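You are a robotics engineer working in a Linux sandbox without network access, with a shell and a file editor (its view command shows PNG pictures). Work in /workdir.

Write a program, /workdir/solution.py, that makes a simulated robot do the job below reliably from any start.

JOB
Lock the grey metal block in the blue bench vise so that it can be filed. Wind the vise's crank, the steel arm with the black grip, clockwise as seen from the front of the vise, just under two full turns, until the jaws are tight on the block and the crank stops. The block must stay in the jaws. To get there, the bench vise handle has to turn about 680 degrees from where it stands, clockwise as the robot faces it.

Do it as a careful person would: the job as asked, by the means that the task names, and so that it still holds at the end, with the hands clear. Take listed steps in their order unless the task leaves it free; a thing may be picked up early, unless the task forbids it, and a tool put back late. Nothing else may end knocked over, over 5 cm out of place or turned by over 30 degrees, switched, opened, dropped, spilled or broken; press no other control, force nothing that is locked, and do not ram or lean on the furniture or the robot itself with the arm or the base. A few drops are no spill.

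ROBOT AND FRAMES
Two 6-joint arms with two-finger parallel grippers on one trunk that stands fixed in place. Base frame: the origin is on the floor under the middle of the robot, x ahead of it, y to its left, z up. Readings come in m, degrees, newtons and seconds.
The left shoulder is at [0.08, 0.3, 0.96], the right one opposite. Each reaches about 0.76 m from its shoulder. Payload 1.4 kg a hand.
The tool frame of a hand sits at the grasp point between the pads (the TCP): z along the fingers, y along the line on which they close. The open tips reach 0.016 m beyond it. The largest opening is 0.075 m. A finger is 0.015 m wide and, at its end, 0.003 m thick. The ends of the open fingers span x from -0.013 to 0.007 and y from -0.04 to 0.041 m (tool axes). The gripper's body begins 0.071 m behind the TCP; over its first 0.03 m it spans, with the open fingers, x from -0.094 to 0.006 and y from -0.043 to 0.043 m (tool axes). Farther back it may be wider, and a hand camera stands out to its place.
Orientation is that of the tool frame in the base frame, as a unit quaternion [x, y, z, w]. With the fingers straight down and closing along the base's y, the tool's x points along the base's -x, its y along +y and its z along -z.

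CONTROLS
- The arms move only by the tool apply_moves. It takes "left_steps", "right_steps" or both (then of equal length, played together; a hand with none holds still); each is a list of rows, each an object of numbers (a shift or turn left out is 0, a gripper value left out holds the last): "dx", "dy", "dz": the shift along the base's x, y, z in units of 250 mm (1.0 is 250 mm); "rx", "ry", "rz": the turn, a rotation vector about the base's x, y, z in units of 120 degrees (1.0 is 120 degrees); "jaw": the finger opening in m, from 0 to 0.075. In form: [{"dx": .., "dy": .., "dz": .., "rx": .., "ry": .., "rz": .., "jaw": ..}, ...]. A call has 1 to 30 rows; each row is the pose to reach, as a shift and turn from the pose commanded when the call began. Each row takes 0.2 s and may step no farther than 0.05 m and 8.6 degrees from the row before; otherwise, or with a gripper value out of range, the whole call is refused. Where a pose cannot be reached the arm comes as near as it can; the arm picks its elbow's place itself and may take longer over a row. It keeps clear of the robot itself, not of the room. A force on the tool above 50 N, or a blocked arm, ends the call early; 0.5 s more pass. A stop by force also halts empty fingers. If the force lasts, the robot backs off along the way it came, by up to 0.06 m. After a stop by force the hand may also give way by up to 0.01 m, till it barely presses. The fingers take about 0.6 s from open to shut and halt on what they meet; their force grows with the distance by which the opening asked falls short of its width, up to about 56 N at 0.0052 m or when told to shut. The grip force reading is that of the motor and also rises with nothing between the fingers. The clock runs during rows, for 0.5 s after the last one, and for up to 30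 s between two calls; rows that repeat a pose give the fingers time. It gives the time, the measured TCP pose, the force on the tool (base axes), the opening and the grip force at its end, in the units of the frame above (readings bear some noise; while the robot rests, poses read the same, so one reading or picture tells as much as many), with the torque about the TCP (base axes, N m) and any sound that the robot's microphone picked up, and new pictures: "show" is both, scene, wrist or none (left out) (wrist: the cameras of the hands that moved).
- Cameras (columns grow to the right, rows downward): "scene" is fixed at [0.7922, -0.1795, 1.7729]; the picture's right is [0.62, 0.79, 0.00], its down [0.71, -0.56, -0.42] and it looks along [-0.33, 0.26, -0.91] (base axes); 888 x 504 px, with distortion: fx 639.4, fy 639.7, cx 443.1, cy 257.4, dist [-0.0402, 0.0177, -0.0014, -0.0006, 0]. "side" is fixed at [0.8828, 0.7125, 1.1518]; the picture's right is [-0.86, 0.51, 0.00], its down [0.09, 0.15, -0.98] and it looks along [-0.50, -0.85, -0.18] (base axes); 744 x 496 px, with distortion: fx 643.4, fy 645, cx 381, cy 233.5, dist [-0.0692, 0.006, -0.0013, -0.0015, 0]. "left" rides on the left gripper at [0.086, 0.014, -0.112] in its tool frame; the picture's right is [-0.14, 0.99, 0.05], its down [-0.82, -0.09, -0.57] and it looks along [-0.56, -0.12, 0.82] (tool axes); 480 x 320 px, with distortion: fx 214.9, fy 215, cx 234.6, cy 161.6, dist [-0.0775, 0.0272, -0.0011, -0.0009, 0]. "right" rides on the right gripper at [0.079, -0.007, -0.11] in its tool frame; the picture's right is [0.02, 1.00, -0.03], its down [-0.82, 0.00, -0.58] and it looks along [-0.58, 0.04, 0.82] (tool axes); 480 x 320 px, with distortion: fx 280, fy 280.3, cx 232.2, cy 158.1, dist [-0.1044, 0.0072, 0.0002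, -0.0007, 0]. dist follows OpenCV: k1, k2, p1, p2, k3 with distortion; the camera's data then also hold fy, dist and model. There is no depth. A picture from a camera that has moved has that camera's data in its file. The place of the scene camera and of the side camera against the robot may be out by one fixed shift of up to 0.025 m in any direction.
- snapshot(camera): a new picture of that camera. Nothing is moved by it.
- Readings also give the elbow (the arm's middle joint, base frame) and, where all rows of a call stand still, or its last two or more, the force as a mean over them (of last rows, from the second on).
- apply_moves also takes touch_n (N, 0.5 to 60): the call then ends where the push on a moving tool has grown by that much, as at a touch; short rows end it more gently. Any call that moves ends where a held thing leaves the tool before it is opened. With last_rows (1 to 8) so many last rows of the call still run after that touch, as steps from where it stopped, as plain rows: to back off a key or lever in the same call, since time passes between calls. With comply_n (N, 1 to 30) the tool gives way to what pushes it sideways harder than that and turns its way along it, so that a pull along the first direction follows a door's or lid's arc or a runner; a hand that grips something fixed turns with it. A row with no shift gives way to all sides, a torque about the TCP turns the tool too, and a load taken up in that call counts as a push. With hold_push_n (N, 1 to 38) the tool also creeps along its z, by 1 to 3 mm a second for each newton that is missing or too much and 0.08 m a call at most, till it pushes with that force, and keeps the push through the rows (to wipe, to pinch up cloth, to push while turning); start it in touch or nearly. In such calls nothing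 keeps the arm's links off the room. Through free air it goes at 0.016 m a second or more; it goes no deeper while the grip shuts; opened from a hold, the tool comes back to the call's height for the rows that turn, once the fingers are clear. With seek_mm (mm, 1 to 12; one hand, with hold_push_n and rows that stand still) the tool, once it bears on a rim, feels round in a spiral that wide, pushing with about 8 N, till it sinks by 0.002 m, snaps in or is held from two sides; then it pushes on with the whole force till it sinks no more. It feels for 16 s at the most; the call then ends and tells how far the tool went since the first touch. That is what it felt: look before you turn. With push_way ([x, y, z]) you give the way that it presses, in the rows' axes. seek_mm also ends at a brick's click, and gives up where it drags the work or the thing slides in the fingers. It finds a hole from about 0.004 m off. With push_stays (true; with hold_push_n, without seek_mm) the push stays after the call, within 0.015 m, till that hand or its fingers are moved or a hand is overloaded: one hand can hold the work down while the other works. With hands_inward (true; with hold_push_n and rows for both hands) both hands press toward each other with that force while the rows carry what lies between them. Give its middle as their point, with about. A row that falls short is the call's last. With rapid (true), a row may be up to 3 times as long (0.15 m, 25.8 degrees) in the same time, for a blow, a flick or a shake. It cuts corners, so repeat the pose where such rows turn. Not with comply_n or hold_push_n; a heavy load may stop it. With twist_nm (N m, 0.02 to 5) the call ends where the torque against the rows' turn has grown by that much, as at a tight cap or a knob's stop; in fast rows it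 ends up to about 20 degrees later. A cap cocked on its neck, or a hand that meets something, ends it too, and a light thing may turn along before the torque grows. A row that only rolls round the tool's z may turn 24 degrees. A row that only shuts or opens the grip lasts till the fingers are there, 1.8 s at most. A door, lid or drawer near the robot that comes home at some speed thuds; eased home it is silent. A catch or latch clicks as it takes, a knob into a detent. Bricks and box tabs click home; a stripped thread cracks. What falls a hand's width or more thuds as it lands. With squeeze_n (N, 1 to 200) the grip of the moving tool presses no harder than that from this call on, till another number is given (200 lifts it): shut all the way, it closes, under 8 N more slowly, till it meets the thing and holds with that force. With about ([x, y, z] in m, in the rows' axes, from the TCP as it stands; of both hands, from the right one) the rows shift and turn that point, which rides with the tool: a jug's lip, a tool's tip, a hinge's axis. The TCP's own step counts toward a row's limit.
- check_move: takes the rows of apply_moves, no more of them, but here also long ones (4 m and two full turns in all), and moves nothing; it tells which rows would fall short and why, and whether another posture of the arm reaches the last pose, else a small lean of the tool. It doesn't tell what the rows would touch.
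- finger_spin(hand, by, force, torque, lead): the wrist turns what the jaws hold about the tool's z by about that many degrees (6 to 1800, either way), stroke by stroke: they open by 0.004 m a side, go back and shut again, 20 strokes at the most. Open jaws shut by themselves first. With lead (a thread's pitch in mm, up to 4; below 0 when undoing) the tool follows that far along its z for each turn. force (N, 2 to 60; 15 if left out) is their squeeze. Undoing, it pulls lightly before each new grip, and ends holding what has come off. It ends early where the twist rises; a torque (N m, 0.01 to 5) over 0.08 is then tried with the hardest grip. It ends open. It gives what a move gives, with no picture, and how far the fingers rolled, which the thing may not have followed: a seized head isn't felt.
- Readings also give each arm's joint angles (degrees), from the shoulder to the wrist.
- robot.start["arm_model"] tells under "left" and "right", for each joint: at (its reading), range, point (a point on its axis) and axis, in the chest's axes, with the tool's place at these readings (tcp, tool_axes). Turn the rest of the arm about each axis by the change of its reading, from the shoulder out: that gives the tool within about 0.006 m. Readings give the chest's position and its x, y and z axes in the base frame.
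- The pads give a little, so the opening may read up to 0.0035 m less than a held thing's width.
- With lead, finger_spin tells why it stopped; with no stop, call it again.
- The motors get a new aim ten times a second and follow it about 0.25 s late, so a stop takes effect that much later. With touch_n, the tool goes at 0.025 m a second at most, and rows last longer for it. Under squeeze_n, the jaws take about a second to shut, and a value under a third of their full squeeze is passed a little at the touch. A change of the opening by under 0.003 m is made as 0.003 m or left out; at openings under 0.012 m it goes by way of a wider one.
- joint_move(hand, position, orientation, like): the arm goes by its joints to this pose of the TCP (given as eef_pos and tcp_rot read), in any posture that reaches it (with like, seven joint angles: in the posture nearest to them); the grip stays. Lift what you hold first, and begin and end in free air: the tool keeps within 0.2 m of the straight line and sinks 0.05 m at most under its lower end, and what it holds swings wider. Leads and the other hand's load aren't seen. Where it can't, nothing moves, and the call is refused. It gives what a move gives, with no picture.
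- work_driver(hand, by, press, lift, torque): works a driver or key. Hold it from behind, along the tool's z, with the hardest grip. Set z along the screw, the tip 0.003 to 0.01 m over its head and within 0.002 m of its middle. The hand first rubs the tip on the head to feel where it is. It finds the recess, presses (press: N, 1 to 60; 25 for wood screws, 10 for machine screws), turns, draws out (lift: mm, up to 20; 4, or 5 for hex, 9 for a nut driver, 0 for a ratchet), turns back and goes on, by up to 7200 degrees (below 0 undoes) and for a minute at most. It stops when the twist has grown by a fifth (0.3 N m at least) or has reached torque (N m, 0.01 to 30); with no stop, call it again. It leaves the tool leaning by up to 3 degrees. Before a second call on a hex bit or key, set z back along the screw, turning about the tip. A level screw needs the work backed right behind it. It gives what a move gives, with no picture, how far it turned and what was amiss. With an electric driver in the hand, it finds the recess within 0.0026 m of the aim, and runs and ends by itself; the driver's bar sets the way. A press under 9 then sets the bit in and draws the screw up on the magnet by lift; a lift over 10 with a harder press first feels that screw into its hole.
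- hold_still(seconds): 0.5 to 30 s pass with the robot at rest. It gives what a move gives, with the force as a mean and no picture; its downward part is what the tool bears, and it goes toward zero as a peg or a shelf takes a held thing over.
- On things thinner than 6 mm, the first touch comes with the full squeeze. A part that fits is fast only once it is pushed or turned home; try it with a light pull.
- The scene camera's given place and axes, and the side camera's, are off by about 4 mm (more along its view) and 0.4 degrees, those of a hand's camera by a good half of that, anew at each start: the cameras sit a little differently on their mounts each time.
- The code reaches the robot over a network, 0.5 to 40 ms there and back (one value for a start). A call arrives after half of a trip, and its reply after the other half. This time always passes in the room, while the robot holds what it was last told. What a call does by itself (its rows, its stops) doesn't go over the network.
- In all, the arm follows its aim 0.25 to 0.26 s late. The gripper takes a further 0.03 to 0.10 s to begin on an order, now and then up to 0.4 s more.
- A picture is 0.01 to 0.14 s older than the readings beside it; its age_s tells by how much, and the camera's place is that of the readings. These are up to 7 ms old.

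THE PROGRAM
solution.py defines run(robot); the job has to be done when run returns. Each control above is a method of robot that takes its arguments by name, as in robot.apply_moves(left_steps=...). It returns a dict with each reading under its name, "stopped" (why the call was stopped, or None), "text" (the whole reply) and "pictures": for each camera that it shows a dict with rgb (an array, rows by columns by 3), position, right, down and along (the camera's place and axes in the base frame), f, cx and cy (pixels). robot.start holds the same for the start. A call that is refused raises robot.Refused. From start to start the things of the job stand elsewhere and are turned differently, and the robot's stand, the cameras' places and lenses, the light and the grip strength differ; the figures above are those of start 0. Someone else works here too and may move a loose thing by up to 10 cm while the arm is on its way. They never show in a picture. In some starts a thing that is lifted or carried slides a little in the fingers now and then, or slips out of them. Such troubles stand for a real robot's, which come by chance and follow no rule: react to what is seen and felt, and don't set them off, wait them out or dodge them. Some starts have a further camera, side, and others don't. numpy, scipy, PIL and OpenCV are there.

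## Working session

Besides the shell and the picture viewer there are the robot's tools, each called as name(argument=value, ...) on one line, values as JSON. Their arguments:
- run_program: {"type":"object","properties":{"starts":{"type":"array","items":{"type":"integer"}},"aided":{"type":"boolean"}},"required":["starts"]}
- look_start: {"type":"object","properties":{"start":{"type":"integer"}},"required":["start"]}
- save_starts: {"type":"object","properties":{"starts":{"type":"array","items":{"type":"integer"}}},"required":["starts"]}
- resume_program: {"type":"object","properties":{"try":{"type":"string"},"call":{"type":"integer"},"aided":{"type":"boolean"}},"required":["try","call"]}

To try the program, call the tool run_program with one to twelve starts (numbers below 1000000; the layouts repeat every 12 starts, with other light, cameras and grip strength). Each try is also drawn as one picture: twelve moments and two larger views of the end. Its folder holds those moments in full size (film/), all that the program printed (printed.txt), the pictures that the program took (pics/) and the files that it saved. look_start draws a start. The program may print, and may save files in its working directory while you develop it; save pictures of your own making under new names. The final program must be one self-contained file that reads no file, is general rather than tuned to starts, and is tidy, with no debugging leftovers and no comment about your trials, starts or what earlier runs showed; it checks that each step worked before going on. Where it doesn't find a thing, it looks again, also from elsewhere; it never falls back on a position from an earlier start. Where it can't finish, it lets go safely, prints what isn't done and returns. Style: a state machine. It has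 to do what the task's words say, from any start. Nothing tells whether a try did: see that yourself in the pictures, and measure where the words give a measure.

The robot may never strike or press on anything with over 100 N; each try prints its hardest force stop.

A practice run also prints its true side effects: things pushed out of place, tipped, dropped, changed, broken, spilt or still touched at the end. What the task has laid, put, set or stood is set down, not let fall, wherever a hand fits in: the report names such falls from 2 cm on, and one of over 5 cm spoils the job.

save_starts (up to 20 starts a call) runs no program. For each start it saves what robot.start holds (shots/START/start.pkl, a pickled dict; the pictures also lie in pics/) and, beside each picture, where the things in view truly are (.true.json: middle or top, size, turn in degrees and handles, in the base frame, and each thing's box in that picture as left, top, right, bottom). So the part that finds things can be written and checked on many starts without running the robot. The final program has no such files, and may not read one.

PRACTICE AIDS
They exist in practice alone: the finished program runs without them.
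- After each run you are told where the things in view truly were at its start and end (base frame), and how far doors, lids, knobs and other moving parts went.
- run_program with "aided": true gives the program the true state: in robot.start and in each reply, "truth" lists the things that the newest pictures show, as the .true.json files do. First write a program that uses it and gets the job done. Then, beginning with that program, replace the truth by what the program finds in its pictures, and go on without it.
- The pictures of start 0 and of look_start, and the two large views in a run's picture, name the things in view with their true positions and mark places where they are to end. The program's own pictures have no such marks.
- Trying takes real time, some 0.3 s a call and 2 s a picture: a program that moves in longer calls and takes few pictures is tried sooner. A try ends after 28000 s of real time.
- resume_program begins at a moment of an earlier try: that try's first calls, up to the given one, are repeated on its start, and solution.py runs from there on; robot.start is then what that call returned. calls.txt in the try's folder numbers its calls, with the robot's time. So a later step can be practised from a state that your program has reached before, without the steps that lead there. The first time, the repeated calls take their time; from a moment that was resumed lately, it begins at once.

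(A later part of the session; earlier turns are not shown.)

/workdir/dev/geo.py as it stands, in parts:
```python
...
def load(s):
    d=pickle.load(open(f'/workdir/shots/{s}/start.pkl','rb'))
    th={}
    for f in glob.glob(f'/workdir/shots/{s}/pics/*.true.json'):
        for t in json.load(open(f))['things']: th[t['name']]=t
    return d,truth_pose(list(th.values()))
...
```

```bash
cd /workdir; cat dev/geo.py dev/show.py dev/t1.py dev/kin.py
```

```text
import numpy as np, cv2, pickle, json, glob
from scipy.spatial import ConvexHull
from scipy.spatial.transform import Rotation as Rot
def load(s):
    d=pickle.load(open(f'/workdir/shots/{s}/start.pkl','rb'))
    th={}
    for f in glob.glob(f'/workdir/shots/{s}/pics/*.true.json'):
        for t in json.load(open(f))['things']: th[t['name']]=t
    return d,truth_pose(list(th.values()))
def truth_pose(L):
    th={t['name']:t for t in L}
    h=th['bench vise handle'];P=np.array(h['pivot'])
    y=[np.arctan2(h['axis'][1],np.sqrt(1-h['axis'][1]**2))]
    if 'aluminium block' in th:y.append(np.radians(th['aluminium block']['yaw']+90))
    return P,np.mean(y),h['now']+180
def proj(pic,X):
    R=np.array([pic['right'],pic['down'],pic['along']])
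    c=(X-np.array(pic['position']))@R.T
    x=c[...,0]/c[...,2];y=c[...,1]/c[...,2];k1,k2,p1,p2,k3=pic['dist']
    r=x*x+y*y;g=1+r*(k1+r*(k2+r*k3))
    return np.stack([pic['f']*(x*g+2*p1*x*y+p2*(r+2*x*x))+pic['cx'],pic['fy']*(y*g+p1*(r+2*y*y)+2*p2*x*y)+pic['cy']],-1)
class Solid:
    def __init__(s,A,B):
        A=np.array(A,float);B=np.array(B,float);n=len(A);c=(A.mean(0)+B.mean(0))/2
        A2=np.roll(A,-1,0);B2=np.roll(B,-1,0)
        N=np.vstack([np.cross(A2-A,B-A),np.cross(A[1]-A[0],A[2]-A[1]),np.cross(B[1]-B[0],B[2]-B[1])])
        Q=np.vstack([A,A[0],B[0]])
        N/=np.linalg.norm(N,axis=1)[:,None];N*=np.sign(((Q-c)*N).sum(1))[:,None]
        s.N=N;s.d=(N*Q).sum(1);i=np.arange(n)
        s.e0=np.vstack([A,A,B]);s.e1=np.vstack([B,A2,B2])
        s.f0=np.r_[i,i,i];s.f1=np.r_[(i-1)%n,i*0+n,i*0+n+1]
        s.sharp=(N[s.f0]*N[s.f1]).sum(1)<0.6
    def shown(s,eye):
        fr=s.N@eye>s.d;a=fr[s.f0];b=fr[s.f1]
        return (a!=b)|(a&b&s.sharp)
    def hides(s,eye,X):
        a=X@s.N.T-s.d+4e-4;b=eye@s.N.T-s.d+4e-4
        t=a/(a-b+1e-15)
        lo=np.where(a>b,t,0).max(1).clip(0);hi=np.where(a<b,t,1).min(1).clip(None,1)
        return lo<hi
def prismY(prof,w): return Solid([(x,-w,z) for x,z in prof],[(x,w,z) for x,z in prof])
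def box(x0,x1,w,z0,z1): return prismY([(x0,z0),(x1,z0),(x1,z1),(x0,z1)],w)
def cyl(a,b,r,n=24):
    a=np.array(a,float);b=np.array(b,float);d=(b-a)/np.linalg.norm(b-a)
    u=np.cross(d,[.3,.5,.8]);u/=np.linalg.norm(u);v=np.cross(d,u);t=np.arange(n)*2*np.pi/n
    c=r*(np.outer(np.cos(t),u)+np.outer(np.sin(t),v));return Solid(a+c,b+c)
P0=dict(g0=-101,g1=-31,gr=10.5,bx=-36,br=5,be=-20,h0=-46,hr=14,jx0=6,jx1=63,jt=38,jz0=28,jz1=85,jw=62.5,px=68,pz0=55,pz1=86,pw=62.5,lx0=4,lw=35,lz=-25,
        rp=119.5,rx0=124.5,rt=150,rx1=180,rz0=28,base_x=180,base_r=85,base_z1=-70,base_z0=-88,bw=45,bx1=290,bz1=25,ax0=210,ax1=280,aw=35,az=33)
def build(p,ang=0):
    q={k:v/1000 for k,v in p.items()};globals().update(q)
    c,s=np.cos(np.radians(ang)),np.sin(np.radians(ang));adv=ang/360*.006
    S={}
    S['grip']=cyl((g0,.09*c,.09*s),(g1,.09*c,.09*s),gr)
    S['bar']=cyl((bx,be*c,be*s),(bx,.09*c,.09*s),br)
    S['hub']=cyl((h0,0,0),(lx0+.002,0,0),hr)
    S['jaw']=prismY([(jx0,jz0),(jx1,jz0),(jx1,jz1),(jt,jz1)],jw)
    S['plate']=box(jx1,px,pw,pz0,pz1)
    S['low']=box(lx0,jx1,lw,lz,jz0+.001)
    S['block']=box(.0745-adv,.1145-adv,.045,.02,.08)
    S['rplate']=box(rp-adv,rx0-adv,pw,pz0,pz1)
    S['rjaw']=prismY([(rx0-adv,rz0),(rx1-adv,rz0),(rt-adv,jz1),(rx0-adv,jz1)],jw)
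    S['base']=cyl((base_x-adv,0,base_z0),(base_x-adv,0,base_z1),base_r,48)
    S['body']=box(rx0-adv,bx1-adv,bw,base_z1-.001,bz1)
    S['anvil']=box(ax0-adv,ax1-adv,aw,bz1-.001,az)
    return S
def samples(S,eye,step=.003):
    out=[]
    for k,s in S.items():
        idx=[];ts=[]
        for e in np.nonzero(s.shown(eye))[0]:
            n=max(1,int(round(np.linalg.norm(s.e1[e]-s.e0[e])/step)))
            idx+=[e]*n;ts+=list((np.arange(n)+.5)/n)
        idx=np.array(idx);ts=np.array(ts)
        X=s.e0[idx]+(s.e1[idx]-s.e0[idx])*ts[:,None]
        vis=np.ones(len(X),bool)
        for k2,o in S.items():
            if k2!=k: vis&=~o.hides(eye,X)
        out.append((k,idx[vis],ts[vis]))
    return out
def pts(S,sm):
    X=np.vstack([S[k].e0[i]+(S[k].e1[i]-S[k].e0[i])*t[:,None] for k,i,t in sm])
    T=np.vstack([(S[k].e1[i]-S[k].e0[i]) for k,i,t in sm]);T/=np.linalg.norm(T,axis=1)[:,None]
    return X,T
def world(x,X): return Rot.from_rotvec(x[3:6]).apply(X)+x[:3]
def eye_of(pic,x): return Rot.from_rotvec(x[3:6]).inv().apply(np.array(pic['position'])-x[:3])
def overlay(pic,x,S,size=(660,528),z=None):
    X,T=pts(S,samples(S,eye_of(pic,x)));uv=proj(pic,world(x,X))
    ok=(uv[:,0]>0)&(uv[:,1]>0)&(uv[:,0]<pic['rgb'].shape[1])&(uv[:,1]<pic['rgb'].shape[0]);uv=uv[ok]
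    c=(uv.min(0)+uv.max(0))/2;z=z or (np.array(size)/(np.ptp(uv,axis=0)+20)).min()
    M=np.array([[z,0,size[0]/2-z*c[0]],[0,z,size[1]/2-z*c[1]]])
    im=cv2.warpAffine((255*(pic['rgb'][...,::-1]/255)**.7).astype(np.uint8),M,size,flags=cv2.INTER_CUBIC)
    for p in uv*z+M[:,2]: cv2.circle(im,(int(round(p[0])),int(round(p[1]))),1,(0,255,0),-1)
    return im
def montage(ims,n,name='/workdir/m.png'):
    ims=list(ims)
    while len(ims)%n: ims.append(ims[0]*0)
    cv2.imwrite(name,np.vstack([np.hstack(ims[i:i+n]) for i in range(0,len(ims),n)]))
def tensor(pic,sig):
    im=np.sqrt(pic['rgb'].astype(np.float32)+4)
    im=cv2.GaussianBlur(im,(0,0),sig)
    gx=cv2.Sobel(im,cv2.CV_32F,1,0)/8*sig;gy=cv2.Sobel(im,cv2.CV_32F,0,1)/8*sig
    return np.dstack([(gx*gx).sum(2),(gx*gy).sum(2),(gy*gy).sum(2)])
def samp(img,uv):
    sh=uv.shape[:-1];u=uv.reshape(-1,uv.shape[-2],2).astype(np.float32)
    return cv2.remap(img,u,None,cv2.INTER_LINEAR).reshape(*sh,-1)
def strength(J,uv,n):
    j=samp(J,uv);a=j[...,0]*n[...,0]**2+2*j[...,1]*n[...,0]*n[...,1]+j[...,2]*n[...,1]**2
    return a,j[...,0]+j[...,2]-a
def normals(pic,x,X,T):
    uv=proj(pic,world(x,X));d=proj(pic,world(x,X+T*1e-3))-uv;d/=np.linalg.norm(d,axis=1)[:,None]+1e-9
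    return uv,d[:,::-1]*[1,-1]
import sys,pickle,glob
from vision import *
from geo import montage
def ov(pic,v,names=CASTING+CRANK,size=(660,440),txt='',crop=True):
    V=View(pic);p,n,_=V.outline(v,names,2.5);uv=V.project(p)
    ok=np.all((uv>0)&(uv<V.size),axis=1);uv=uv[ok]
    if crop and len(uv):c=(uv.min(0)+uv.max(0))/2;z=(np.array(size)/(np.ptp(uv,axis=0)+30)).min()
    else:c=V.size/2;z=(np.array(size)/V.size).min()
    M=np.array([[z,0,size[0]/2-z*c[0]],[0,z,size[1]/2-z*c[1]]])
    im=cv2.warpAffine((255*(pic['rgb'][...,::-1]/255)**.7).astype(np.uint8),M,size,flags=cv2.INTER_CUBIC)
    for q in uv*z+M[:,2]: cv2.circle(im,(int(round(q[0])),int(round(q[1]))),1,(0,255,0),-1)
    cv2.putText(im,txt,(4,18),0,.6,(0,255,255),2);return im
def logs(r): return pickle.load(open(f'/workdir/runs/{r}/log.pkl','rb'))
if __name__=='__main__':
    ims=[]
    for a in sys.argv[1:]:
        r,ix=a.split(':');L=[e for e in logs(r) if 'pic' in e]
        for i in ix.split(','):
            e=L[int(i)];ims.append(ov(e['pic'],Vise(*e['res']),txt=f'{r} {i} {e["res"][4]:.2f}'))
    montage(ims,3)
import os,sys,time
os.environ['OMP_NUM_THREADS']='1';os.environ['OPENBLAS_NUM_THREADS']='1'
from vision import *
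from geo import load
np.set_printoptions(suppress=True,precision=0)
c=sys.argv[1]
for s in sorted(int(x) for x in os.listdir('../shots')):
    d,(P,yaw,_)=load(s);t=time.time()
    V=View(d['pictures'][c]);v=V.find_vise()
    e=(v.origin-P)*1000
    print(s,e,'%.0f yaw %.1f match %.2f blk %.2f crank %.2f t %.1f'%(np.linalg.norm(e),turn_between(turn(Z*np.degrees(yaw)),v.axes)[2],v.match,V.rated(v,BLOCK).match,V.rated(v,CRANK).match,time.time()-t),'BAD' if np.linalg.norm(e)>42 else '',flush=True)
import numpy as np,pickle
from scipy.spatial.transform import Rotation as Rot
import cv2
d=pickle.load(open('/workdir/shots/0/start.pkl','rb'))
def rot(v): return cv2.Rodrigues(np.asarray(v,float))[0]
class Kin:
    def __init__(s,start,hand):
        m=start['arm_model'][hand];k=[i for i in range(7) if np.any(m['axis'][i])]
        c=np.array(start['chest position'])
        s.at=np.radians(m['at'])[k];s.rng=np.radians(m['range'])[k];s.pt=np.array(m['point'])[k]+c;s.ax=np.array(m['axis'])[k]
        s.tcp=np.array(m['tcp'])+c;s.R=np.array(m['tool_axes']).T
    def fk(s,q):
        R=np.eye(3);t=np.zeros(3);A=[];Q=[]
        for a,p,d in zip(s.ax,s.pt,q-s.at):
            A.append(R@a);Q.append(R@p+t);r=rot(a*d);t=t+R@(p-r@p);R=R@r
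        p=R@s.tcp+t;A=np.array(A)
        return p,R@s.R,np.hstack([np.cross(A,p-np.array(Q)),A]).T
    def ik(s,p,R,q):
        for i in range(30):
            p1,R1,J=s.fk(q);e=np.r_[p-p1,cv2.Rodrigues(R@R1.T)[0].ravel()]
            if np.abs(e).max()<5e-4:return q
            dq=J.T@np.linalg.solve(J@J.T+1e-4*np.eye(6),e);q=q+dq*min(1,.4/np.abs(dq).max())
        return None
    def margin(s,q): 
        return np.degrees(np.minimum(q-s.rng[:,0],s.rng[:,1]-q))
up=np.array([0,0,1.])
def pose(P,yaw,ang,roll,back=0):
    a=np.array([np.cos(yaw),np.sin(yaw),0]);l=np.cross(up,a)
    R=rot(a*np.radians(roll))@np.column_stack([-up,l,a]);t=np.radians(ang)
    return P+a*(-.064-back+ang/360*.006)+.09*(l*np.cos(t)+up*np.sin(t))+R@[.003,0,0],R
if __name__=='__main__':
  from geo import load
  np.set_printoptions(suppress=True,precision=0,linewidth=200)
  L=[load(s)[1][:2] for s in range(12)]+[(np.array([x,y,.95]),w) for x in(.57,.69) for y in(-.15,-.05,.06) for w in(-.14,.14)]
  for P,yaw in L:
    out=''
    for h in('right','left'):
        K=Kin(d,h)
        for path in([(t,t-90) for t in range(0,181,15)],[(180+t,t-90) for t in range(0,181,15)]):
            q=K.at;M=[]
            for x in path:
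                q1=K.ik(*pose(P,yaw,*x),q)
                if q1 is None: M.append(np.full(6,-99));continue
                q=q1;M.append(K.margin(q))
            out+='%-22s'%str(np.min(M,0)[2:5])
        out+='|'
    print('%.3f %.3f %5.1f'%(P[0],P[1],np.degrees(yaw)),out)
```

```bash
cd /workdir; cut -c1-230 runs/010_start3/printed.txt; echo; cut -c1-230 runs/010_start1/printed.txt | tail -70
```

```text
    find_vise [ 631.  -127.   944.4] 0.66
  0.0 survey    r ang 0.0 [0.0] err [0. 0. 0.] rot [0. 0. 0.] F [ 0.7 -0.  -0.1] op 75.0 push 0 O [ 631.  -127.   944.4]
  2.6 prepare   r ang 0.0 [0.0] err [0. 0. 0.] rot [0. 0. 0.] F [ 0.7 -0.  -0.1] op 75.0 push 0 O [ 631.  -127.   944.4]
    find_vise_near match 0.58 crank 0.72 dgrip [18.  -0.7 13.1] drot [ 3.9  1.2 -1.8] ang -0.6 in tool [-48.5  61.1 157.4]
  6.7 inspect   r ang -0.6 [0.0] err [-1.5 -0.9  1.9] rot [0.5 0.2 0.2] F [-1.9 -0.7 -0.2] op 75.0 push 0 O [ 648.8 -126.7  958.6]
    find_grip match 0.90 crank 0.86 dgrip [11.8  5.  -0.2] drot [-0.2 -2.3 -0. ] ang -0.6 in tool [-10.3   4.7  79.6]
 11.2 approach  r ang -0.8 [0.0] err [-1.7  0.3  4.3] rot [ 0.5 -0.1  0. ] F [-3.1 -2.1  3.2] op 75.0 push 0 O [ 660.4 -121.3  958.6]
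    find_grip match 0.83 crank 0.81 dgrip [-6.1 -4.2 -1. ] drot [-0.3 -2.2 -1. ] ang -0.8 in tool [ 2.  -0.6 -4. ]
    find_grip match 0.83 crank 0.74 dgrip [-0.5  1.8  0.9] drot [-0.3 -2.1 -1. ] ang -1.4 in tool [-5.1 -1.6  1.7]
 18.3 feel_crank r ang -1.6 [-0.7] err [-0.3  0.8 -9.2] rot [-0.4  0.4 -0.1] F [2.2 1.  0.2] op 22.0 push 0 O [ 88.  -47.8 139.7 -85.7]
 18.3 grasp     r ang -1.6 [-0.7] err [-0.3  0.8 -9.2] rot [-0.4  0.4 -0.1] F [2.2 1.  0.2] op 22.0 push 0 O [ 653.9 -124.   958.7]
 20.0 feel_crank r ang 25.6 [24.8] err [ 0.8 -0.3 -4.1] rot [-3.2  0.4  0.4] F [ 3.8  3.9 -3.4] op 21.8 push 0 O [ 89.9 -41.  138.1 -59.1]
 21.5 feel_crank r ang 53.2 [50.9] err [ 0.9  1.2 -3.7] rot [-3.5  1.2  0.4] F [ 3.9  3.3 -3. ] op 21.8 push 0 O [ 95.7 -36.1 134.1 -32.2]
 23.0 feel_crank r ang 81.0 [78.0] err [ 0.2  3.9 -3.3] rot [-3.1  1.7  0.4] F [ 4.8  2.5 -2.4] op 21.8 push 0 O [105.1 -36.5 127.6  -5.1]
 24.6 feel_crank r ang 107.7 [105.4] err [-0.6  6.7 -4.9] rot [-3.2  2.1  0.7] F [ 2.6  0.6 -0.8] op 21.8 push 0 O [116.1 -42.7 120.3  21.9]
 26.1 feel_crank r ang 132.7 [131.7] err [-1.7  8.2 -7.6] rot [-2.9  1.9  0.2] F [-4.2  3.7  1.6] op 21.8 push 0 O [125.5 -51.9 114.1  48.6]
 27.6 feel_crank r ang 157.9 [157.9] err [-2.2  7.8 -7.1] rot [-2.   1.5  1.3] F [-7.   6.1 -2.2] op 21.8 push 0 O [132.  -65.6 112.   74.3]
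 28.9 feel_crank r ang 179.2 [180.1] err [-2.5  7.7 -5.7] rot [-0.4  1.   1.6] F [-9.4  3.9 -2.9] op 21.8 push 0 O [133.5 -75.7 112.1  96.6]
 28.9 feel_crank r ang 179.2 [180.1] err [-2.5  7.7 -5.7] rot [-0.4  1.   1.6] F [-9.4  3.9 -2.9] op 21.8 push 0 O [133.5 -75.7 112.1  96.6]
 36.9 regrip    r ang 179.2 [182.3] err [-1.2  1.5  0. ] rot [ 0.1 -0.3  0.1] F [-2.5  2.4 -4.5] op 74.6 push 0 O [ 656.9 -124.3  958.7]
    find_grip match 0.78 crank 0.76 dgrip [-1.6  1.4 -9.1] drot [-0.4 -2.4 -0.8] ang 179.2 in tool [-5.9  9.5  1.8]
    find_grip match 0.82 crank 0.82 dgrip [-0.7  0.5  1.4] drot [-0.4 -2.5 -0.6] ang 185.1 in tool [-4.3 -1.1  1.4]
 40.8 feel_crank r ang 184.6 [182.6] err [ 0.4  0.6 -4. ] rot [-0.1  0.3  0. ] F [-2.1  0.8 -2.4] op 21.8 push 0 O [123.3 -68.1 121.8 -80.4]
 40.8 grasp     r ang 184.6 [182.6] err [ 0.4  0.6 -4. ] rot [-0.1  0.3  0. ] F [-2.1  0.8 -2.4] op 21.8 push 0 O [ 654.7 -123.2  958.7]
 42.5 feel_crank r ang 211.8 [210.9] err [ 0.2  0.1 -4.6] rot [-0.9 -0.1  0. ] F [-6.9  0.7 -7. ] op 21.8 push 0 O [122.2 -70.8 122.5 -51.5]
 44.1 feel_crank r ang 238.6 [238.8] err [ 0.2 -1.6 -5.2] rot [-0.7 -0.7 -0.2] F [-2.4 -0.4 -3.6] op 21.8 push 0 O [119.9 -72.4 123.6 -23.9]
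 45.6 feel_crank r ang 265.8 [266.7] err [-0.3 -3.4 -4.7] rot [-0.5 -1.2 -0.2] F [-4.6 -0.2 -4.9] op 22.0 push 0 O [116.6 -72.1 125.4   3. ]
 47.1 feel_crank r ang 294.5 [295.1] err [-0.3 -5.5 -2.1] rot [-0.5 -1.1 -0.2] F [-5.4 -4.3 -5.7] op 22.0 push 0 O [112.7 -70.3 128.4  29.7]
 48.6 feel_crank r ang 325.6 [325.3] err [-0.  -6.9  1.8] rot [-0.8 -1.2 -1.2] F [-5.8 -4.1 -2.3] op 22.0 push 0 O [109.  -67.4 132.1  57.4]
 50.3 feel_crank r ang 356.6 [354.5] err [ 0.  -6.9  1.6] rot [-1.2 -1.2 -1.2] F [-2.  -2.1  0.2] op 21.8 push 0 O [107.3 -62.1 133.9  88.3]
 50.3 feel_crank r ang 356.6 [354.5] err [ 0.  -6.9  1.6] rot [-1.2 -1.2 -1.2] F [-2.  -2.1  0.2] op 21.8 push 0 O [107.3 -62.1 133.9  88.3]
 58.3 regrip    r ang 356.6 [356.6] err [-0.9 -1.1  3.4] rot [ 0.2  0.1 -0.1] F [-0.4 -1.1  0.4] op 75.0 push 0 O [ 657.6 -123.5  958.7]
    find_grip match 0.88 crank 0.84 dgrip [ 1.7 -0.3 -2.9] drot [-0.2 -2.7 -0.6] ang 356.6 in tool [-4.4  2.5  3.9]
 61.3 feel_crank r ang 356.2 [357.7] err [-0.5 -1.5  2.6] rot [ 0.2  0.2 -0.2] F [-3.7 -4.   1. ] op 22.0 push 0 O [ 86.6 -48.1 139.8 -87.4]
 61.3 grasp     r ang 356.2 [357.7] err [-0.5 -1.5  2.6] rot [ 0.2  0.2 -0.2] F [-3.7 -4.   1. ] op 22.0 push 0 O [ 659.4 -123.8  958.7]
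 63.0 feel_crank r ang 383.3 [382.5] err [-0.  -0.4 -4.3] rot [-3.1  0.3  0.1] F [ 5.8  4.2 -1.8] op 21.8 push 0 O [ 87.9 -40.7 138.3 -61.2]
 64.5 feel_crank r ang 411.4 [408.5] err [-0.1  0.7 -2.9] rot [-3.3  1.1  0.3] F [ 3.2  3.  -3. ] op 21.8 push 0 O [ 93.8 -35.8 134.2 -34.3]
 66.0 feel_crank r ang 438.7 [434.9] err [-0.6  4.1 -4. ] rot [-3.6  1.6  0.3] F [ 3.4  2.6 -2.6] op 21.8 push 0 O [102.8 -35.4 128.   -7.2]
 67.6 feel_crank r ang 463.6 [459.9] err [-1.4  7.1 -7.7] rot [-2.9  2.1  0.3] F [-0.3  3.5 -0.3] op 21.8 push 0 O [113.3 -40.5 120.7  20.1]
 69.1 feel_crank r ang 484.3 [481.1] err [ -1.8  10.  -13.8] rot [-1.4  2.6  1. ] F [-4.6  2.7 -1.2] op 21.3 push 0 O [122.5 -50.4 115.1  45.5]
 70.4 feel_crank r ang 504.5 [502.6] err [ -2.5  11.1 -14.6] rot [-0.6  2.3  1.6] F [-10.8   6.2  -2.3] op 21.3 push 0 O [128.7 -60.9 112.3  67.1]
 71.7 feel_crank r ang 524.9 [524.5] err [ -3.5   9.7 -14.5] rot [1.5 2.  2.2] F [-15.2   6.9  -3.5] op 21.3 push 0 O [132.  -71.4 112.4  89.6]
 72.6 feel_crank r ang 534.2 [534.1] err [ -3.5  10.  -13.1] rot [2.7 1.8 2.2] F [-15.4   5.6  -6.2] op 21.6 push 0 O [132.3 -75.5 112.5  99.3]
 72.6 feel_crank r ang 534.2 [534.1] err [ -3.5  10.  -13.1] rot [2.7 1.8 2.2] F [-15.4   5.6  -6.2] op 21.6 push 0 O [132.3 -75.5 112.5  99.3]
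 80.5 regrip    r ang 534.2 [535.8] err [-1.   2.8 -0.8] rot [ 0.3 -0.3  0.2] F [ 0.8  1.1 -0.4] op 74.6 push 0 O [ 662.3 -124.1  958.7]
    find_grip match 0.81 crank 0.76 dgrip [-1.4  0.2 -7. ] drot [-0.8 -3.3 -0.4] ang 534.2 in tool [-3.4  8.9  0.8]
    find_grip match 0.82 crank 0.82 dgrip [-0.  -1.7  0.9] drot [-0.7 -3.1 -0.6] ang 538.7 in tool [-2.9 -1.9  1.5]
 85.1 feel_crank r ang 539.0 [536.6] err [ 1.  -0.1 -6.4] rot [0.2 0.5 0.1] F [ 0.4 -0.3 -0.3] op 21.8 push 0 O [121.7 -66.8 121.5 -86.7]
 85.1 grasp     r ang 539.0 [536.6] err [ 1.  -0.1 -6.4] rot [0.2 0.5 0.1] F [ 0.4 -0.3 -0.3] op 21.8 push 0 O [ 661.2 -125.6  958.8]
 86.8 feel_crank r ang 565.9 [564.6] err [ 0.  -1.7 -5.1] rot [-1.1 -0.  -0.5] F [-1.7 -2.5 -4.8] op 21.8 push 0 O [121.5 -69.9 121.1 -57.5]
 88.3 feel_crank r ang 592.7 [592.0] err [-0.5 -2.7 -5.1] rot [-0.6 -0.6 -0.6] F [-5.8 -0.6 -7.7] op 21.8 push 0 O [119.4 -71.9 122.3 -30.1]
 89.8 feel_crank r ang 620.2 [620.0] err [-0.6 -4.  -4.1] rot [-0.3 -1.1 -0.5] F [-5.4 -1.6 -6.2] op 22.0 push 0 O [116.2 -72.2 124.4  -3. ]
 91.4 feel_crank r ang 648.5 [648.4] err [-1.  -5.6 -2.9] rot [-0.3 -1.2 -0. ] F [-7.6 -5.8 -7.2] op 22.0 push 0 O [112.5 -69.8 126.9  24.6]
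 92.5 feel_crank r ang 662.5 [662.3] err [-1.1 -5.7 -1.5] rot [-0.5 -1.  -0.4] F [-11.8  -9.4  -7.7] op 22.0 push 0 O [110.6 -68.8 128.7  37.3]
 93.6 feel_crank r ang 674.4 [673.5] err [-1.  -6.  -5.2] rot [-3.1 -0.4 -1. ] F [-11.6  -8.7  -4.3] op 22.2 push 0 O [108.9 -67.3 130.9  48.6]
 94.5 feel_crank r ang 677.9 [676.4] err [ -1.5  -3.1 -18.7] rot [-3.8  0.7 -0.6] F [-13.2 -10.   -8.5] op 22.4 push 0 O [108.7 -65.5 131.7  60.8]
 95.2 feel_crank r ang 678.9 [677.2] err [ -1.6  -2.1 -22.8] rot [-4.8  1.  -0.4] F [-9.  -9.5 -6.9] op 22.4 push 0 O [108.7 -65.1 131.6  63.6]
 96.3 feel_crank r ang 680.4 [678.2] err [ -1.3  -5.3 -32.6] rot [-4.7  1.3 -0.7] F [-17.3 -15.1 -12.9] op 22.7 push 0 O [108.3 -64.5 132.4  64. ]
 97.4 feel_crank r ang 681.5 [679.0] err [ -0.7  -5.2 -45.1] rot [-5.6  2.6 -1.4] F [-19.1 -18.8 -14.7] op 24.0 push 0 O [107.3 -62.4 134.2  64. ]
 98.5 feel_crank r ang 681.5 [679.0] err [  0.4  -4.4 -58.9] rot [-6.6  5.4 -2. ] F [-19.  -17.3 -14.7] op 27.1 push 0 O [105.5 -57.2 137.4  64.3]
 99.7 feel_crank r ang 681.8 [679.0] err [  0.7  -5.  -70.2] rot [-6.4  7.1 -2.5] F [-17.6 -17.2 -14.8] op 28.6 push 0 O [104.3 -53.9 139.   64.2]
100.8 feel_crank r ang 681.8 [679.0] err [  1.7  -4.6 -82.5] rot [-7.5  9.2 -3.2] F [-16.5 -12.4 -16.2] op 31.2 push 0 O [102.4 -49.8 141.4  63.3]
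101.9 feel_crank r ang 681.7 [679.0] err [  2.5  -3.6 -94.6] rot [-7.7 11.  -3.8] F [-17.2 -16.2 -16.7] op 33.4 push 0 O [100.5 -46.  143.4  62. ]
103.0 feel_crank r ang 681.8 [679.0] err [   3.2   -2.8 -106.2] rot [-8.9 12.7 -3.8] F [-17.2 -13.9 -18.1] op 35.6 push 0 O [ 98.2 -41.2 144.7  60. ]
104.1 feel_crank r ang 681.8 [680.2] err [   3.4    1.  -117.4] rot [-11.2  14.2  -2.6] F [-19.1 -17.  -18.1] op 37.4 push 0 O [ 95.3 -35.4 145.2  55.9]
Setback: the hand lost its hold while tightening.
104.1 tighten   r ang 681.8 [680.2] err [   3.4    1.  -117.4] rot [-11.2  14.2  -2.6] F [-19.1 -17.  -18.1] op 37.4 push 0 O [ 663.5 -125.9  958.8]
107.1 recover   r ang 681.8 [682.4] err [ -2.    9.8 -21.1] rot [-4.2  3.   0.7] F [-1.3  2.7 -0.3] op 75.0 push 0 O [ 663.5 -125.9  958.8]
    find_vise_near match 0.71 crank 0.74 dgrip [-4.2 -6.3 -1. ] drot [-0.7  0.2 -0.4] ang -38.1 in tool [  9.4 100.5 217.7]
110.8 inspect   r ang 681.9 [682.4] err [-1.2 -2.   1.6] rot [ 0.2 -0.3 -0.4] F [-2.7 -0.6 -2. ] op 75.0 push 0 O [ 659.4 -129.5  959.3]
    find_grip match 0.72 crank 0.74 dgrip [7.5 1.6 6.1] drot [0.2 0.6 2.7] ang 681.9 in tool [-2.1  9.  73.9]
114.6 approach  r ang 686.2 [682.4] err [-0.  -3.8 -1.5] rot [-0.5  0.3  0.3] F [-4.1 -6.   1.8] op 75.0 push 0 O [ 666.2 -131.3  959.9]
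    find_grip match 0.73 crank 0.73 dgrip [-3.6 -9.8  0.4] drot [ 0.  -0.9  2. ] ang 686.2 in tool [-14.   -4.1  -0.6]
    find_grip match 0.71 crank 0.71 dgrip [-3.9  5.8 -3.8] drot [-0.4 -1.   1.4] ang 682.7 in tool [ 3.1 -1.4 -2.2]
    find_grip match 0.72 crank 0.72 dgrip [-0.9  2.   0.1] drot [ 0.  -0.   2.3] ang 682.5 in tool [-3.4  1.8  0.5]
123.3 feel_crank r ang 684.1 [682.4] err [ 3.2 -6.2  9.1] rot [ 1.  -1.2 -0.2] F [ 1.4 -1.  -0.4] op 22.0 push 0 O [109.  -66.3 130.8  57.2]
123.3 grasp     r ang 684.1 [682.4] err [ 3.2 -6.2  9.1] rot [ 1.  -1.2 -0.2] F [ 1.4 -1.  -0.4] op 22.0 push 0 O [ 658.2 -131.   960.4]
124.8 feel_crank r ang 685.3 [682.2] err [  1.1   2.  -22.5] rot [-5.6  0.9  0.9] F [-0.4 -0.3 -8.1] op 22.4 push 0 O [109.2 -63.2 131.1  68.7]
125.9 feel_crank r ang 685.6 [682.2] err [  1.1  -0.7 -34.1] rot [-4.8  0.8  0.8] F [ -5.9  -8.5 -11.5] op 22.4 push 0 O [109.2 -63.  131.2  68.9]
127.0 feel_crank r ang 686.2 [682.2] err [  1.7  -1.  -45.7] rot [-5.8  2.4  0.3] F [-10.7 -10.  -17.7] op 24.0 push 0 O [108.3 -60.2 132.9  69. ]
128.1 feel_crank r ang 686.3 [682.2] err [  2.3   0.1 -58.5] rot [-6.6  4.4 -0.3] F [-12.5 -11.9 -16.4] op 26.0 push 0 O [107.  -56.4 135.2  68.8]
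129.2 feel_crank r ang 686.4 [682.2] err [  2.7   0.3 -70.2] rot [-6.5  6.2 -0.8] F [-13.9 -13.5 -20.1] op 27.7 push 0 O [105.7 -52.8 137.   68.7]
129.2 tighten   r ang 686.4 [682.2] err [  2.7   0.3 -70.2] rot [-6.5  6.2 -0.8] F [-13.9 -13.5 -20.1] op 27.7 push 0 O [ 658.2 -131.   960.4]
129.2 feel_crank r ang 686.4 [682.2] err [  2.7   0.3 -70.2] rot [-6.5  6.2 -0.8] F [-13.9 -13.5 -20.1] op 27.7 push 0 O [105.7 -52.8 137.   68.7]
134.3 let_go    r ang 686.4 [682.3] err [ 0.9  3.5 -7.1] rot [-0.6  0.6  0.5] F [ 2.4  4.5 -1. ] op 74.8 push 0 O [ 658.2 -131.   960.4]
    find_vise_near match 0.70 crank 0.73 dgrip [ 0.7 -2.7 -7.3] drot [-0.1 -0.1  0. ] ang -38.2 in tool [  3.1 105.6 220.4]
137.9 verify    r ang 681.8 [682.3] err [-1.5 -0.  -0.6] rot [ 0.2  0.  -0.2] F [-3.2  0.3 -3.8] op 74.8 push 0 O [ 659.5 -129.8  959.2]
Done: the crank stopped after 682 degrees.
143.8 finish    r ang 681.8 [682.3] err [-1.4 -1.9  1.3] rot [-0.3 -0.2 -0.3] F [-6.7  0.9 -0.7] op 74.8 push 0 O [ 659.5 -129.8  959.2]

 22.2 feel_crank l ang 58.5 [52.5] err [ 3.1  9.  -5.1] rot [-2.2  0.5  1.4] F [-3.4  2.2 -4.9] op 22.0 push 0 O [101.  -42.4 129.9  32.3]
 23.8 feel_crank l ang 83.9 [79.3] err [ 3.8 12.1 -6.9] rot [-2.1  1.1  1.3] F [-4.5  1.3 -6.6] op 22.0 push 0 O [ 85.3 -33.7 135.2   5.1]
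 25.3 feel_crank l ang 106.0 [103.0] err [  3.8  14.3 -11.8] rot [-3.7  1.3  1.5] F [-6.3 -1.  -9.3] op 22.0 push 0 O [ 69.9 -29.4 139.  -19.6]
 26.6 feel_crank l ang 125.4 [124.3] err [  3.9  15.7 -15.9] rot [-4.2  1.5  1.8] F [-2.3 -3.9 -4.8] op 21.8 push 0 O [ 55.9 -27.  141.1 -42.2]
 27.9 feel_crank l ang 142.1 [142.6] err [  3.3  15.7 -19.7] rot [-4.5  1.4  2.5] F [-4.3 -5.6 -5.8] op 21.8 push 0 O [ 45.8 -26.9 141.5 -61.8]
 29.0 feel_crank l ang 157.5 [159.2] err [  2.7  15.5 -21.7] rot [-3.8  1.   3.4] F [-0.2 -1.3 -3.1] op 21.6 push 0 O [ 40.4 -27.6 140.6 -78.9]
 30.0 feel_crank l ang 168.8 [171.2] err [  3.2  13.7 -21.1] rot [-2.3  1.   3.7] F [ -7.3 -11.5  -6.7] op 21.6 push 0 O [ 39.1 -28.8 140.  -90.4]
 30.7 feel_crank l ang 168.6 [171.2] err [  3.1  13.9 -21.3] rot [-2.3  1.   3.7] F [-3.5 -6.3 -4.1] op 21.4 push 0 O [ 39.1 -28.8 140.  -90.4]
 31.9 feel_crank l ang 173.6 [176.0] err [  3.4   9.  -25.8] rot [-0.8  1.1  2.8] F [-4.8 -8.4 -5.5] op 21.6 push 0 O [ 35.5 -27.5 141.  -94.2]
 33.2 feel_crank l ang 179.9 [182.6] err [  3.3   7.3 -35.8] rot [1.  1.6 2. ] F [ 8.2 11.1 -4.1] op 21.6 push 0 O [  32.4  -27.8  141.7 -100.2]
 34.7 feel_crank l ang 187.7 [190.2] err [  3.3   3.1 -45.2] rot [2.4 1.8 1.6] F [ 4.   4.3 -8.4] op 21.8 push 0 O [  34.3  -30.6  141.7 -107.5]
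 34.7 tighten   l ang 187.7 [190.2] err [  3.3   3.1 -45.2] rot [2.4 1.8 1.6] F [ 4.   4.3 -8.4] op 21.8 push 47 O [ 593.5 -125.6  966.8]
 35.7 feel_crank l ang 181.7 [184.0] err [  4.2  10.2 -48.6] rot [8.  2.4 2.7] F [ 9.1 10.5 -6.8] op 21.8 push 47 O [  37.3  -31.4  140.4 -100.8]
 35.7 feel_crank l ang 181.7 [184.0] err [  4.2  10.2 -48.6] rot [8.  2.4 2.7] F [ 9.1 10.5 -6.8] op 21.8 push 47 O [  37.3  -31.4  140.4 -100.8]
 44.4 regrip    l ang 181.7 [185.3] err [-1.3  0.3 -8.9] rot [0.1 0.5 0.2] F [-0.7  0.5 -1.9] op 75.1 push 47 O [ 593.4 -125.6  966.8]
    find_grip match 0.82 crank 0.82 dgrip [-0.3 -0.4  7.1] drot [-0.  -1.8  0.1] ang 181.7 in tool [ -3.6 -11.6   0.8]
    find_grip match 0.80 crank 0.80 dgrip [ 2.6  2.7 -0.6] drot [-0.5 -2.1 -3.2] ang 177.2 in tool [-7.3  2.4  4.3]
 51.9 feel_crank l ang 177.4 [184.2] err [ 0.4 -0.6  9.4] rot [ 1.1 -0.7  0.2] F [2.1 1.4 1. ] op 22.1 push 47 O [ 76.4 -44.8 138.4  95.1]
 51.9 grasp     l ang 177.4 [184.2] err [ 0.4 -0.6  9.4] rot [ 1.1 -0.7  0.2] F [2.1 1.4 1. ] op 22.1 push 47 O [ 595.6 -123.7  966.8]
 54.6 feel_crank l ang 209.0 [214.6] err [ -0.5  -5.1 -43.9] rot [-2.3  3.7 -0.8] F [  7.8   8.8 -10.5] op 22.1 push 47 O [ 80.3 -59.5 136.   63.6]
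 56.3 feel_crank l ang 248.7 [253.2] err [  0.4 -16.1 -30.1] rot [ 0.7  3.5 -1.7] F [ 16.6   6.9 -18.5] op 22.3 push 47 O [ 89.9 -64.9 131.5  30.4]
 58.2 feel_crank l ang 297.8 [298.2] err [  1.2 -21.9 -13.2] rot [-0.5  1.8 -3.6] F [ 13.6  -7.5 -12.2] op 22.7 push 47 O [100.6 -67.7 127.5  -7.4]
 60.5 feel_crank l ang 351.2 [347.2] err [  1.4 -19.2  -5.4] rot [-2.9 -0.  -3.7] F [ 9.1 -9.2 -1.1] op 22.5 push 47 O [104.7 -59.9 125.6 -52.6]
 62.2 feel_crank l ang 386.7 [382.3] err [  1.  -14.5  -4.9] rot [-3.  -1.  -2.6] F [-0.2 -2.9 -3.3] op 22.0 push 47 O [100.4 -51.6 128.  -87.1]
 62.2 feel_crank l ang 386.7 [382.3] err [  1.  -14.5  -4.9] rot [-3.  -1.  -2.6] F [-0.2 -2.9 -3.3] op 22.0 push 47 O [100.4 -51.6 128.  -87.1]
 70.4 regrip    l ang 386.7 [383.1] err [-1.1  0.8  7.7] rot [ 0.1 -0.6  0.2] F [0.  1.6 3.1] op 75.1 push 47 O [ 599.1 -124.1  966.8]
    find_grip match 0.85 crank 0.74 dgrip [-1.6 -0.1  6. ] drot [-0.5 -2.   0.2] ang 386.7 in tool [-5.7 -6.5 -0.1]
 73.4 feel_crank l ang 387.1 [381.4] err [-0.3  2.   8.5] rot [-0.4 -0.8  0.4] F [-2.3  1.   1.2] op 21.8 push 47 O [112.8 -56.7 123.1  66. ]
 73.4 grasp     l ang 387.1 [381.4] err [-0.3  2.   8.5] rot [-0.4 -0.8  0.4] F [-2.3  1.   1.2] op 21.8 push 47 O [ 597.7 -122.   967.9]
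 76.2 feel_crank l ang 431.0 [422.1] err [  3.7  -5.5 -24.6] rot [ 5.9  2.4 -1.2] F [ -8.5   4.3 -13.1] op 22.7 push 47 O [ 92.4 -32.2 132.   31.6]
 78.4 feel_crank l ang 473.1 [466.4] err [  4.6   2.5 -27.6] rot [ 4.6  3.2 -1.9] F [-13.   -6.2 -16.3] op 22.5 push 47 O [ 62.5 -21.9 141.7 -12.5]
 80.5 feel_crank l ang 505.6 [502.4] err [  3.9  11.3 -42.7] rot [-0.5  3.7 -0.8] F [ -9.9  -7.9 -12.5] op 22.3 push 47 O [ 35.8 -21.9 144.9 -53.7]
 82.2 feel_crank l ang 530.3 [530.6] err [  3.1  16.1 -54.2] rot [-2.3  3.7  2.4] F [ 2.7  2.2 -8. ] op 22.3 push 47 O [ 33.  -29.9 141.  -85.8]
 83.1 feel_crank l ang 538.4 [540.2] err [  3.4  13.2 -53.3] rot [0.4 3.6 3.2] F [ 9.7 10.7 -6.4] op 22.3 push 47 O [ 37.  -33.5 139.4 -95.2]
 83.1 feel_crank l ang 538.4 [540.2] err [  3.4  13.2 -53.3] rot [0.4 3.6 3.2] F [ 9.7 10.7 -6.4] op 22.3 push 47 O [ 37.  -33.5 139.4 -95.2]
 91.8 regrip    l ang 538.4 [541.6] err [-2.   0.7 -3.1] rot [ 0.8 -0.1 -0.2] F [-5.6 -6.  -1.8] op 74.5 push 47 O [ 600.2 -122.3  967.9]
    find_grip match 0.81 crank 0.81 dgrip [-0.3 -3.5  5.8] drot [-0.3 -1.8  0.2] ang 538.4 in tool [ 0.3 -5.1  2.3]
    find_grip match 0.81 crank 0.81 dgrip [-2.4 -1.2 -0.2] drot [ 0.1 -1.8  0.2] ang 535.0 in tool [-2.3 -2.  -0.4]
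 96.7 feel_crank l ang 536.4 [541.5] err [-0.3 -0.1 -4. ] rot [0.2 0.3 0. ] F [-2.9 -4.  -1.3] op 21.6 push 47 O [ 74.3 -45.5 138.1  97.3]
 96.7 grasp     l ang 536.4 [541.5] err [-0.3 -0.1 -4. ] rot [0.2 0.3 0. ] F [-2.9 -4.  -1.3] op 21.6 push 47 O [ 597.6 -127.6  968.4]
 99.2 feel_crank l ang 570.2 [574.0] err [  3.8  -9.6 -40.1] rot [-1.5  3.7 -0.6] F [ 13.1   8.1 -10. ] op 22.1 push 47 O [ 78.7 -58.  135.   64.3]
100.9 feel_crank l ang 612.5 [614.3] err [  5.  -18.3 -25.6] rot [ 0.8  3.6 -2. ] F [ 17.5   4.9 -16.5] op 22.3 push 47 O [ 88.6 -63.8 130.7  29.3]
103.0 feel_crank l ang 664.5 [662.6] err [  5.5 -20.6  -7.9] rot [-1.   1.4 -3.8] F [ 15.8  -8.5 -11.8] op 22.7 push 47 O [ 99.9 -66.6 126.6 -10.4]
104.9 feel_crank l ang 687.3 [682.4] err [  5.6 -15.4 -33.3] rot [-12.9   2.4  -3.1] F [ 32.7 -15.8 -26.1] op 23.4 push 47 O [101.6 -60.8 125.5 -33.9]
    !! apply_moves ['stopped in row 4 (left hand): the force on the tool passed its limit at 52 N (the readings are from after the stop); the commanded pose is now the measured one']
The left arm was stopped: stopped in row 4 (left hand): the force on the tool passed its limit at 52 N (the readings are from after the stop); the commanded pose is now the measured one
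Setback: the arm was stopped while winding.
106.2 feel_crank l ang 686.7 [683.7] err [0. 0. 0.] rot [0. 0. 0.] F [ 0.9 -1.1 -0.9] op 24.5 push 0 O [100.9 -60.6 123.7 -43. ]
110.5 recover   l ang 686.7 [683.7] err [ 2.4  5.  -3. ] rot [2.9 1.2 1.7] F [ 3.6 -0.5 -3.9] op 75.1 push 0 O [ 600.1 -127.8  968.4]
    !! apply_moves ["left hand out of reach, approached as far as the arm can: row 10 (row 10: the arm can't take that pose from this posture; short by 0.02 m and 6.0 degrees)"]
Setback: a move was refused (it found no way there; nothing moved).
113.0 recover   l ang 686.7 [683.7] err [15.9 35.9 -5.6] rot [ 9.7 -3.1 -8.8] F [-2.6  4.2  0.2] op 75.1 push 0 O [ 600.1 -127.8  968.4]
    find_vise_near match 0.60 crank 0.71 dgrip [  3.9 -14.5  -7.6] drot [0.2 0.  0.1] ang -36.7 in tool [ -9.2  -0.4 189.1]
115.6 inspect   l ang 683.3 [683.7] err [ 1.2 -1.4  5.3] rot [ 0.  -0.6 -0.4] F [-2.1  5.8  1.2] op 75.1 push 0 O [ 604.7 -139.5  964.4]
    find_grip match 0.65 crank 0.66 dgrip [-0.3  6.8  8.1] drot [-0.2 -1.4  0.4] ang 683.3 in tool [-3.6  9.5 68.6]
118.9 approach  l ang 690.0 [683.7] err [-2.7 -0.4  1.1] rot [-0.2 -0.   0.1] F [-2.3 -0.1  2.8] op 75.1 push 0 O [ 603.6 -138.9  964.1]
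    find_grip match 0.72 crank 0.72 dgrip [ 3.  -4.7  0.6] drot [0.3 0.6 2.6] ang 690.0 in tool [-8.8 -0.8  5.6]
    find_grip match 0.81 crank 0.81 dgrip [-0.5 -0.6  0.2] drot [0.1 0.6 3. ] ang 688.8 in tool [-3.5 -1.9  1.5]
124.8 feel_crank l ang 690.5 [683.7] err [-0.3 -2.6  5.7] rot [ 0.  -0.6 -0.2] F [-3.3  1.1  1.9] op 21.8 push 0 O [ 94.4 -59.6 131.7 -56.7]
124.8 grasp     l ang 690.5 [683.7] err [-0.3 -2.6  5.7] rot [ 0.  -0.6 -0.2] F [-3.3  1.1  1.9] op 21.8 push 0 O [ 606.4 -143.1  966.5]
126.1 feel_crank l ang 692.3 [683.7] err [  0.5   1.  -21.4] rot [-9.   0.8 -0.7] F [ 11.8  -4.2 -13.5] op 22.0 push 0 O [ 94.6 -58.8 130.5 -63.8]
127.2 feel_crank l ang 693.1 [683.7] err [  1.   -1.3 -32. ] rot [-5.   1.9 -2.1] F [ 15.2  -6.2 -18.7] op 22.3 push 0 O [ 96.2 -58.6 128.2 -63.3]
128.4 feel_crank l ang 693.8 [683.7] err [  1.2  -1.5 -44.2] rot [-5.7  2.3 -2.6] F [ 21.9  -9.6 -27.6] op 22.7 push 0 O [ 96.8 -58.4 127.5 -62.5]
128.4 tighten   l ang 693.8 [683.7] err [  1.2  -1.5 -44.2] rot [-5.7  2.3 -2.6] F [ 21.9  -9.6 -27.6] op 22.7 push 0 O [ 606.4 -143.1  966.5]
128.4 feel_crank l ang 693.8 [683.7] err [  1.2  -1.5 -44.2] rot [-5.7  2.3 -2.6] F [ 21.9  -9.6 -27.6] op 22.7 push 0 O [ 96.8 -58.4 127.5 -62.5]
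132.9 let_go    l ang 693.8 [683.7] err [ 2.9  3.8 -7. ] rot [0.1 0.5 0.2] F [ 5.5 -2.  -4.9] op 74.5 push 0 O [ 606.4 -143.1  966.5]
    find_vise_near match 0.62 crank 0.75 dgrip [  1.5  -3.  -15.8] drot [0.1 0.2 0.1] ang -37.6 in tool [-21.8  20.1 179.6]
136.3 verify    l ang 682.4 [683.7] err [-0.5  3.3 -6.5] rot [0.8 0.2 0.3] F [ 0.7 -0.3 -1.9] op 74.5 push 0 O [ 609.3 -136.3  966.2]
Done: the crank stopped after 684 degrees.
143.2 finish    l ang 682.4 [683.7] err [-1.5 -0.4  0.2] rot [ 0.3 -0.3 -0.1] F [-8.2 -0.6 -1.4] op 74.5 push 0 O [ 609.3 -136.3  966.2]
```

```bash
cd /workdir; python3 - <<'E'
import pickle,json,glob
d=pickle.load(open('shots/0/start.pkl','rb'))
for k,v in d['arm_model']['right'].items(): print(k,v)
print(open(glob.glob('shots/0/pics/*scene.true.json')[0]).read()[:2500].replace('\n','').replace('  ',''))
E
cp solution.py dev/sol_010.py
cat > solution.py <<'E'
import numpy as np
def run(robot):
    def go(n,**k):
        r=robot.apply_moves(right_steps=[{a:b*(i+1)/n for a,b in k.items()} for i in range(n)])
        print(k,r['right_eef_pos'],r['right_tcp_rot'],r['right_joint angles'],[x for x in r['text'].split('\n') if 'reach' in x])
        return r
    go(10,dz=0.6)
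    print(robot.check_move(right_steps=[{'dy':-2.0*(i+1)/20} for i in range(20)]))
    r=go(20,dy=-2.0)
    print(list(r))
    go(2,dy=0.0)
    go(20,dy=2.0*0.5)
E
```

```text
at [0.26, 26.79, 0.0, 93.34, 59.89, 90.43, -0.25]
range [[-148.0, 173.0], [-88.0, 118.0], [0.0, 0.0], [2.0, 175.0], [-88.0, 88.0], [2.0, 178.0], [-118.0, 118.0]]
point [[0.06, -0.3, -0.0409], [0.08, -0.2999, 0.0], [0.08, -0.2999, 0.0], [0.199, -0.2993, 0.2357], [0.441, -0.2982, 0.1646], [0.4805, -0.2981, 0.0905], [0.441, -0.2985, 0.0553]]
axis [[0.0, 0.0, 1.0], [-0.0046, 1.0, 0.0], [0.0, 0.0, 0.0], [-0.0046, 1.0, 0.0], [-0.0046, 1.0, 0.0], [-1.0, -0.0046, 0.0005], [-0.0004, -0.0074, -1.0]]
slides [False, False, False, False, False, False, False]
tcp [0.3969, -0.2999, -0.0757]
tool_axes [[-1.0, -0.009, 0.0005], [-0.009, 0.9999, -0.0074], [-0.0004, -0.0074, -1.0]]
{"time_s": 0.0, "things": [{"name": "bench vise handle", "centre": [0.605, 0.071, 0.947], "handles": [[0.574, 0.124, 0.947]], "moves": "turns", "axis": [1.0, 0.01, 0.0], "pivot": [0.645, 0.035, 0.948], "now": -180.0, "shut_open": [-4620.0, 2880.0], "box": [462, 242, 535, 345]}, {"name": "aluminium block", "centre": [0.74, 0.036, 0.997], "size": [0.09, 0.04, 0.06], "yaw": -89.0, "tilt": 0, "foot_top_z": [0.967, 1.027], "box": [508, 344, 587, 422]}, {"name": "bench vise jaw", "centre": [0.728, 0.036, 0.966], "moves": "slides", "axis": [1.0, 0.01, 0.0], "now": -0.003, "shut_open": [-0.077, 0.048], "box": [466, 311, 570, 394]}]}
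```

run_program(starts=[0], aided=true)

```text
start 0: the program ran to its end; ended at 8 s after 5 calls; force stops 0; side effects: none; picture: runs/011_start0/film.png
truly, at the start (base frame, m): bench vise handle middle [0.605, 0.071, 0.947], turned to -180.0 degrees (shut -4620.0, open 2880.0); aluminium block middle [0.74, 0.036, 0.997], turned -89.0 degrees; bench vise jaw middle [0.728, 0.036, 0.966], slid to -0.003 (shut -0.077, open 0.048)
truly, at the end (base frame, m): bench vise handle middle [0.605, 0.071, 0.947], turned to -180.0 degrees (shut -4620.0, open 2880.0); aluminium block middle [0.74, 0.036, 0.997], turned -89.0 degrees; bench vise jaw middle [0.728, 0.036, 0.966], slid to -0.003 (shut -0.077, open 0.048)
truly, parts that move: bench vise handle turns from -4620 (shut) to 2880 (open) degrees: -180 at the start, -180 to -180 on the way, -180 at the end; bench vise jaw slides from -77 (shut) to 48 (open) mm: -3 at the start, -3 to -3 on the way, -3 at the end
{'dz': 0.6} [0.3961, -0.2999, 1.0087] [-0.004, 1.0, -0.003, 0.001] [0.2, 25.2, 0.0, 67.0, 87.7, 90.4, -0.3] ['right hand out of reach, approached as far as the arm can: row 9 (row 9: joint 4 at its end (1 is at the shoulder); short by 0.009 m and 0.0 degrees)']
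{'stopped': None, 'text': 'right hand would fall short: row 4, 5, 6, 7, 8, 9, 10, 11, 12, 13, 14, 15, 16, 17, 18, 19, 20 (row 4: joint 4 at its end (1 is at the shoulder); short by 0.012 m and 0.0 degrees; no clear posture reaches the last pose from here)', 'right hand would fall short': 'row 4, 5, 6, 7, 8, 9, 10, 11, 12, 13, 14, 15, 16, 17, 18, 19, 20 (row 4: joint 4 at its end (1 is at the shoulder); short by 0.012 m and 0.0 degrees; no clear posture reaches the last pose from here)', 'truth': [{'name': 'bench vise handle', 'centre': [0.605, 0.071, 0.947], 'handles': [[0.574, 0.124, 0.947]], 'moves': 'turns', 'axis': [1.0, 0.01, 0.0], 'pivot': [0.645, 0.035, 0.948], 'now': -180.0, 'shut_open': [-4620.0, 2880.0]}, {'name': 'aluminium block', 'centre': [0.74, 0.036, 0.997], 'size': [0.09, 0.04, 0.06], 'yaw': -89.0, 'tilt': 0, 'foot_top_z': [0.967, 1.027]}, {'name': 'bench vise jaw', 'centre': [0.728, 0.036, 0.966], 'moves': 'slides', 'axis': [1.0, 0.01, 0.0], 'now': -0.003, 'shut_open': [-0.077, 0.048]}], 'pictures': {}}
{'dy': -2.0} [0.3937, -0.3854, 1.0092] [-0.002, 1.0, -0.006, 0.005] [-12.5, 26.6, 0.0, 64.9, 87.9, 90.5, -12.7] ['right hand out of reach, approached as far as the arm can: row 4 (row 4: joint 4 at its end (1 is at the shoulder); short by 0.013 m and 0.0 degrees)']
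['stopped', 'text', 't', 'left_eef_pos', 'left_tcp_rot', 'left_contact_force', 'left_torque', 'left_opening', 'left_finger_force', 'left_joint angles', 'left_elbow', 'right_eef_pos', 'right_tcp_rot', 'right_contact_force', 'right_torque', 'right_opening', 'right_finger_force', 'right_joint angles', 'right_elbow', 'right hand out of reach, approached as far as the arm can', "right joints allow a turn about the tool's z of", 'chest position', 'chest axes', 'truth', 'pictures']
{'dy': 0.0} [0.3937, -0.3854, 1.0092] [-0.002, 1.0, -0.006, 0.005] [-12.5, 26.6, 0.0, 64.9, 87.9, 90.5, -12.7] []
{'dy': 1.0} [0.3927, -0.2025, 1.0073] [-0.006, 1.0, -0.001, 0.006] [14.7, 26.9, 0.0, 64.7, 87.7, 90.3, 14.0] ['right hand out of reach, approached as far as the arm can: row 16 (row 16: joint 4 at its end (1 is at the shoulder); short by 0.013 m and 0.0 degrees)']
```

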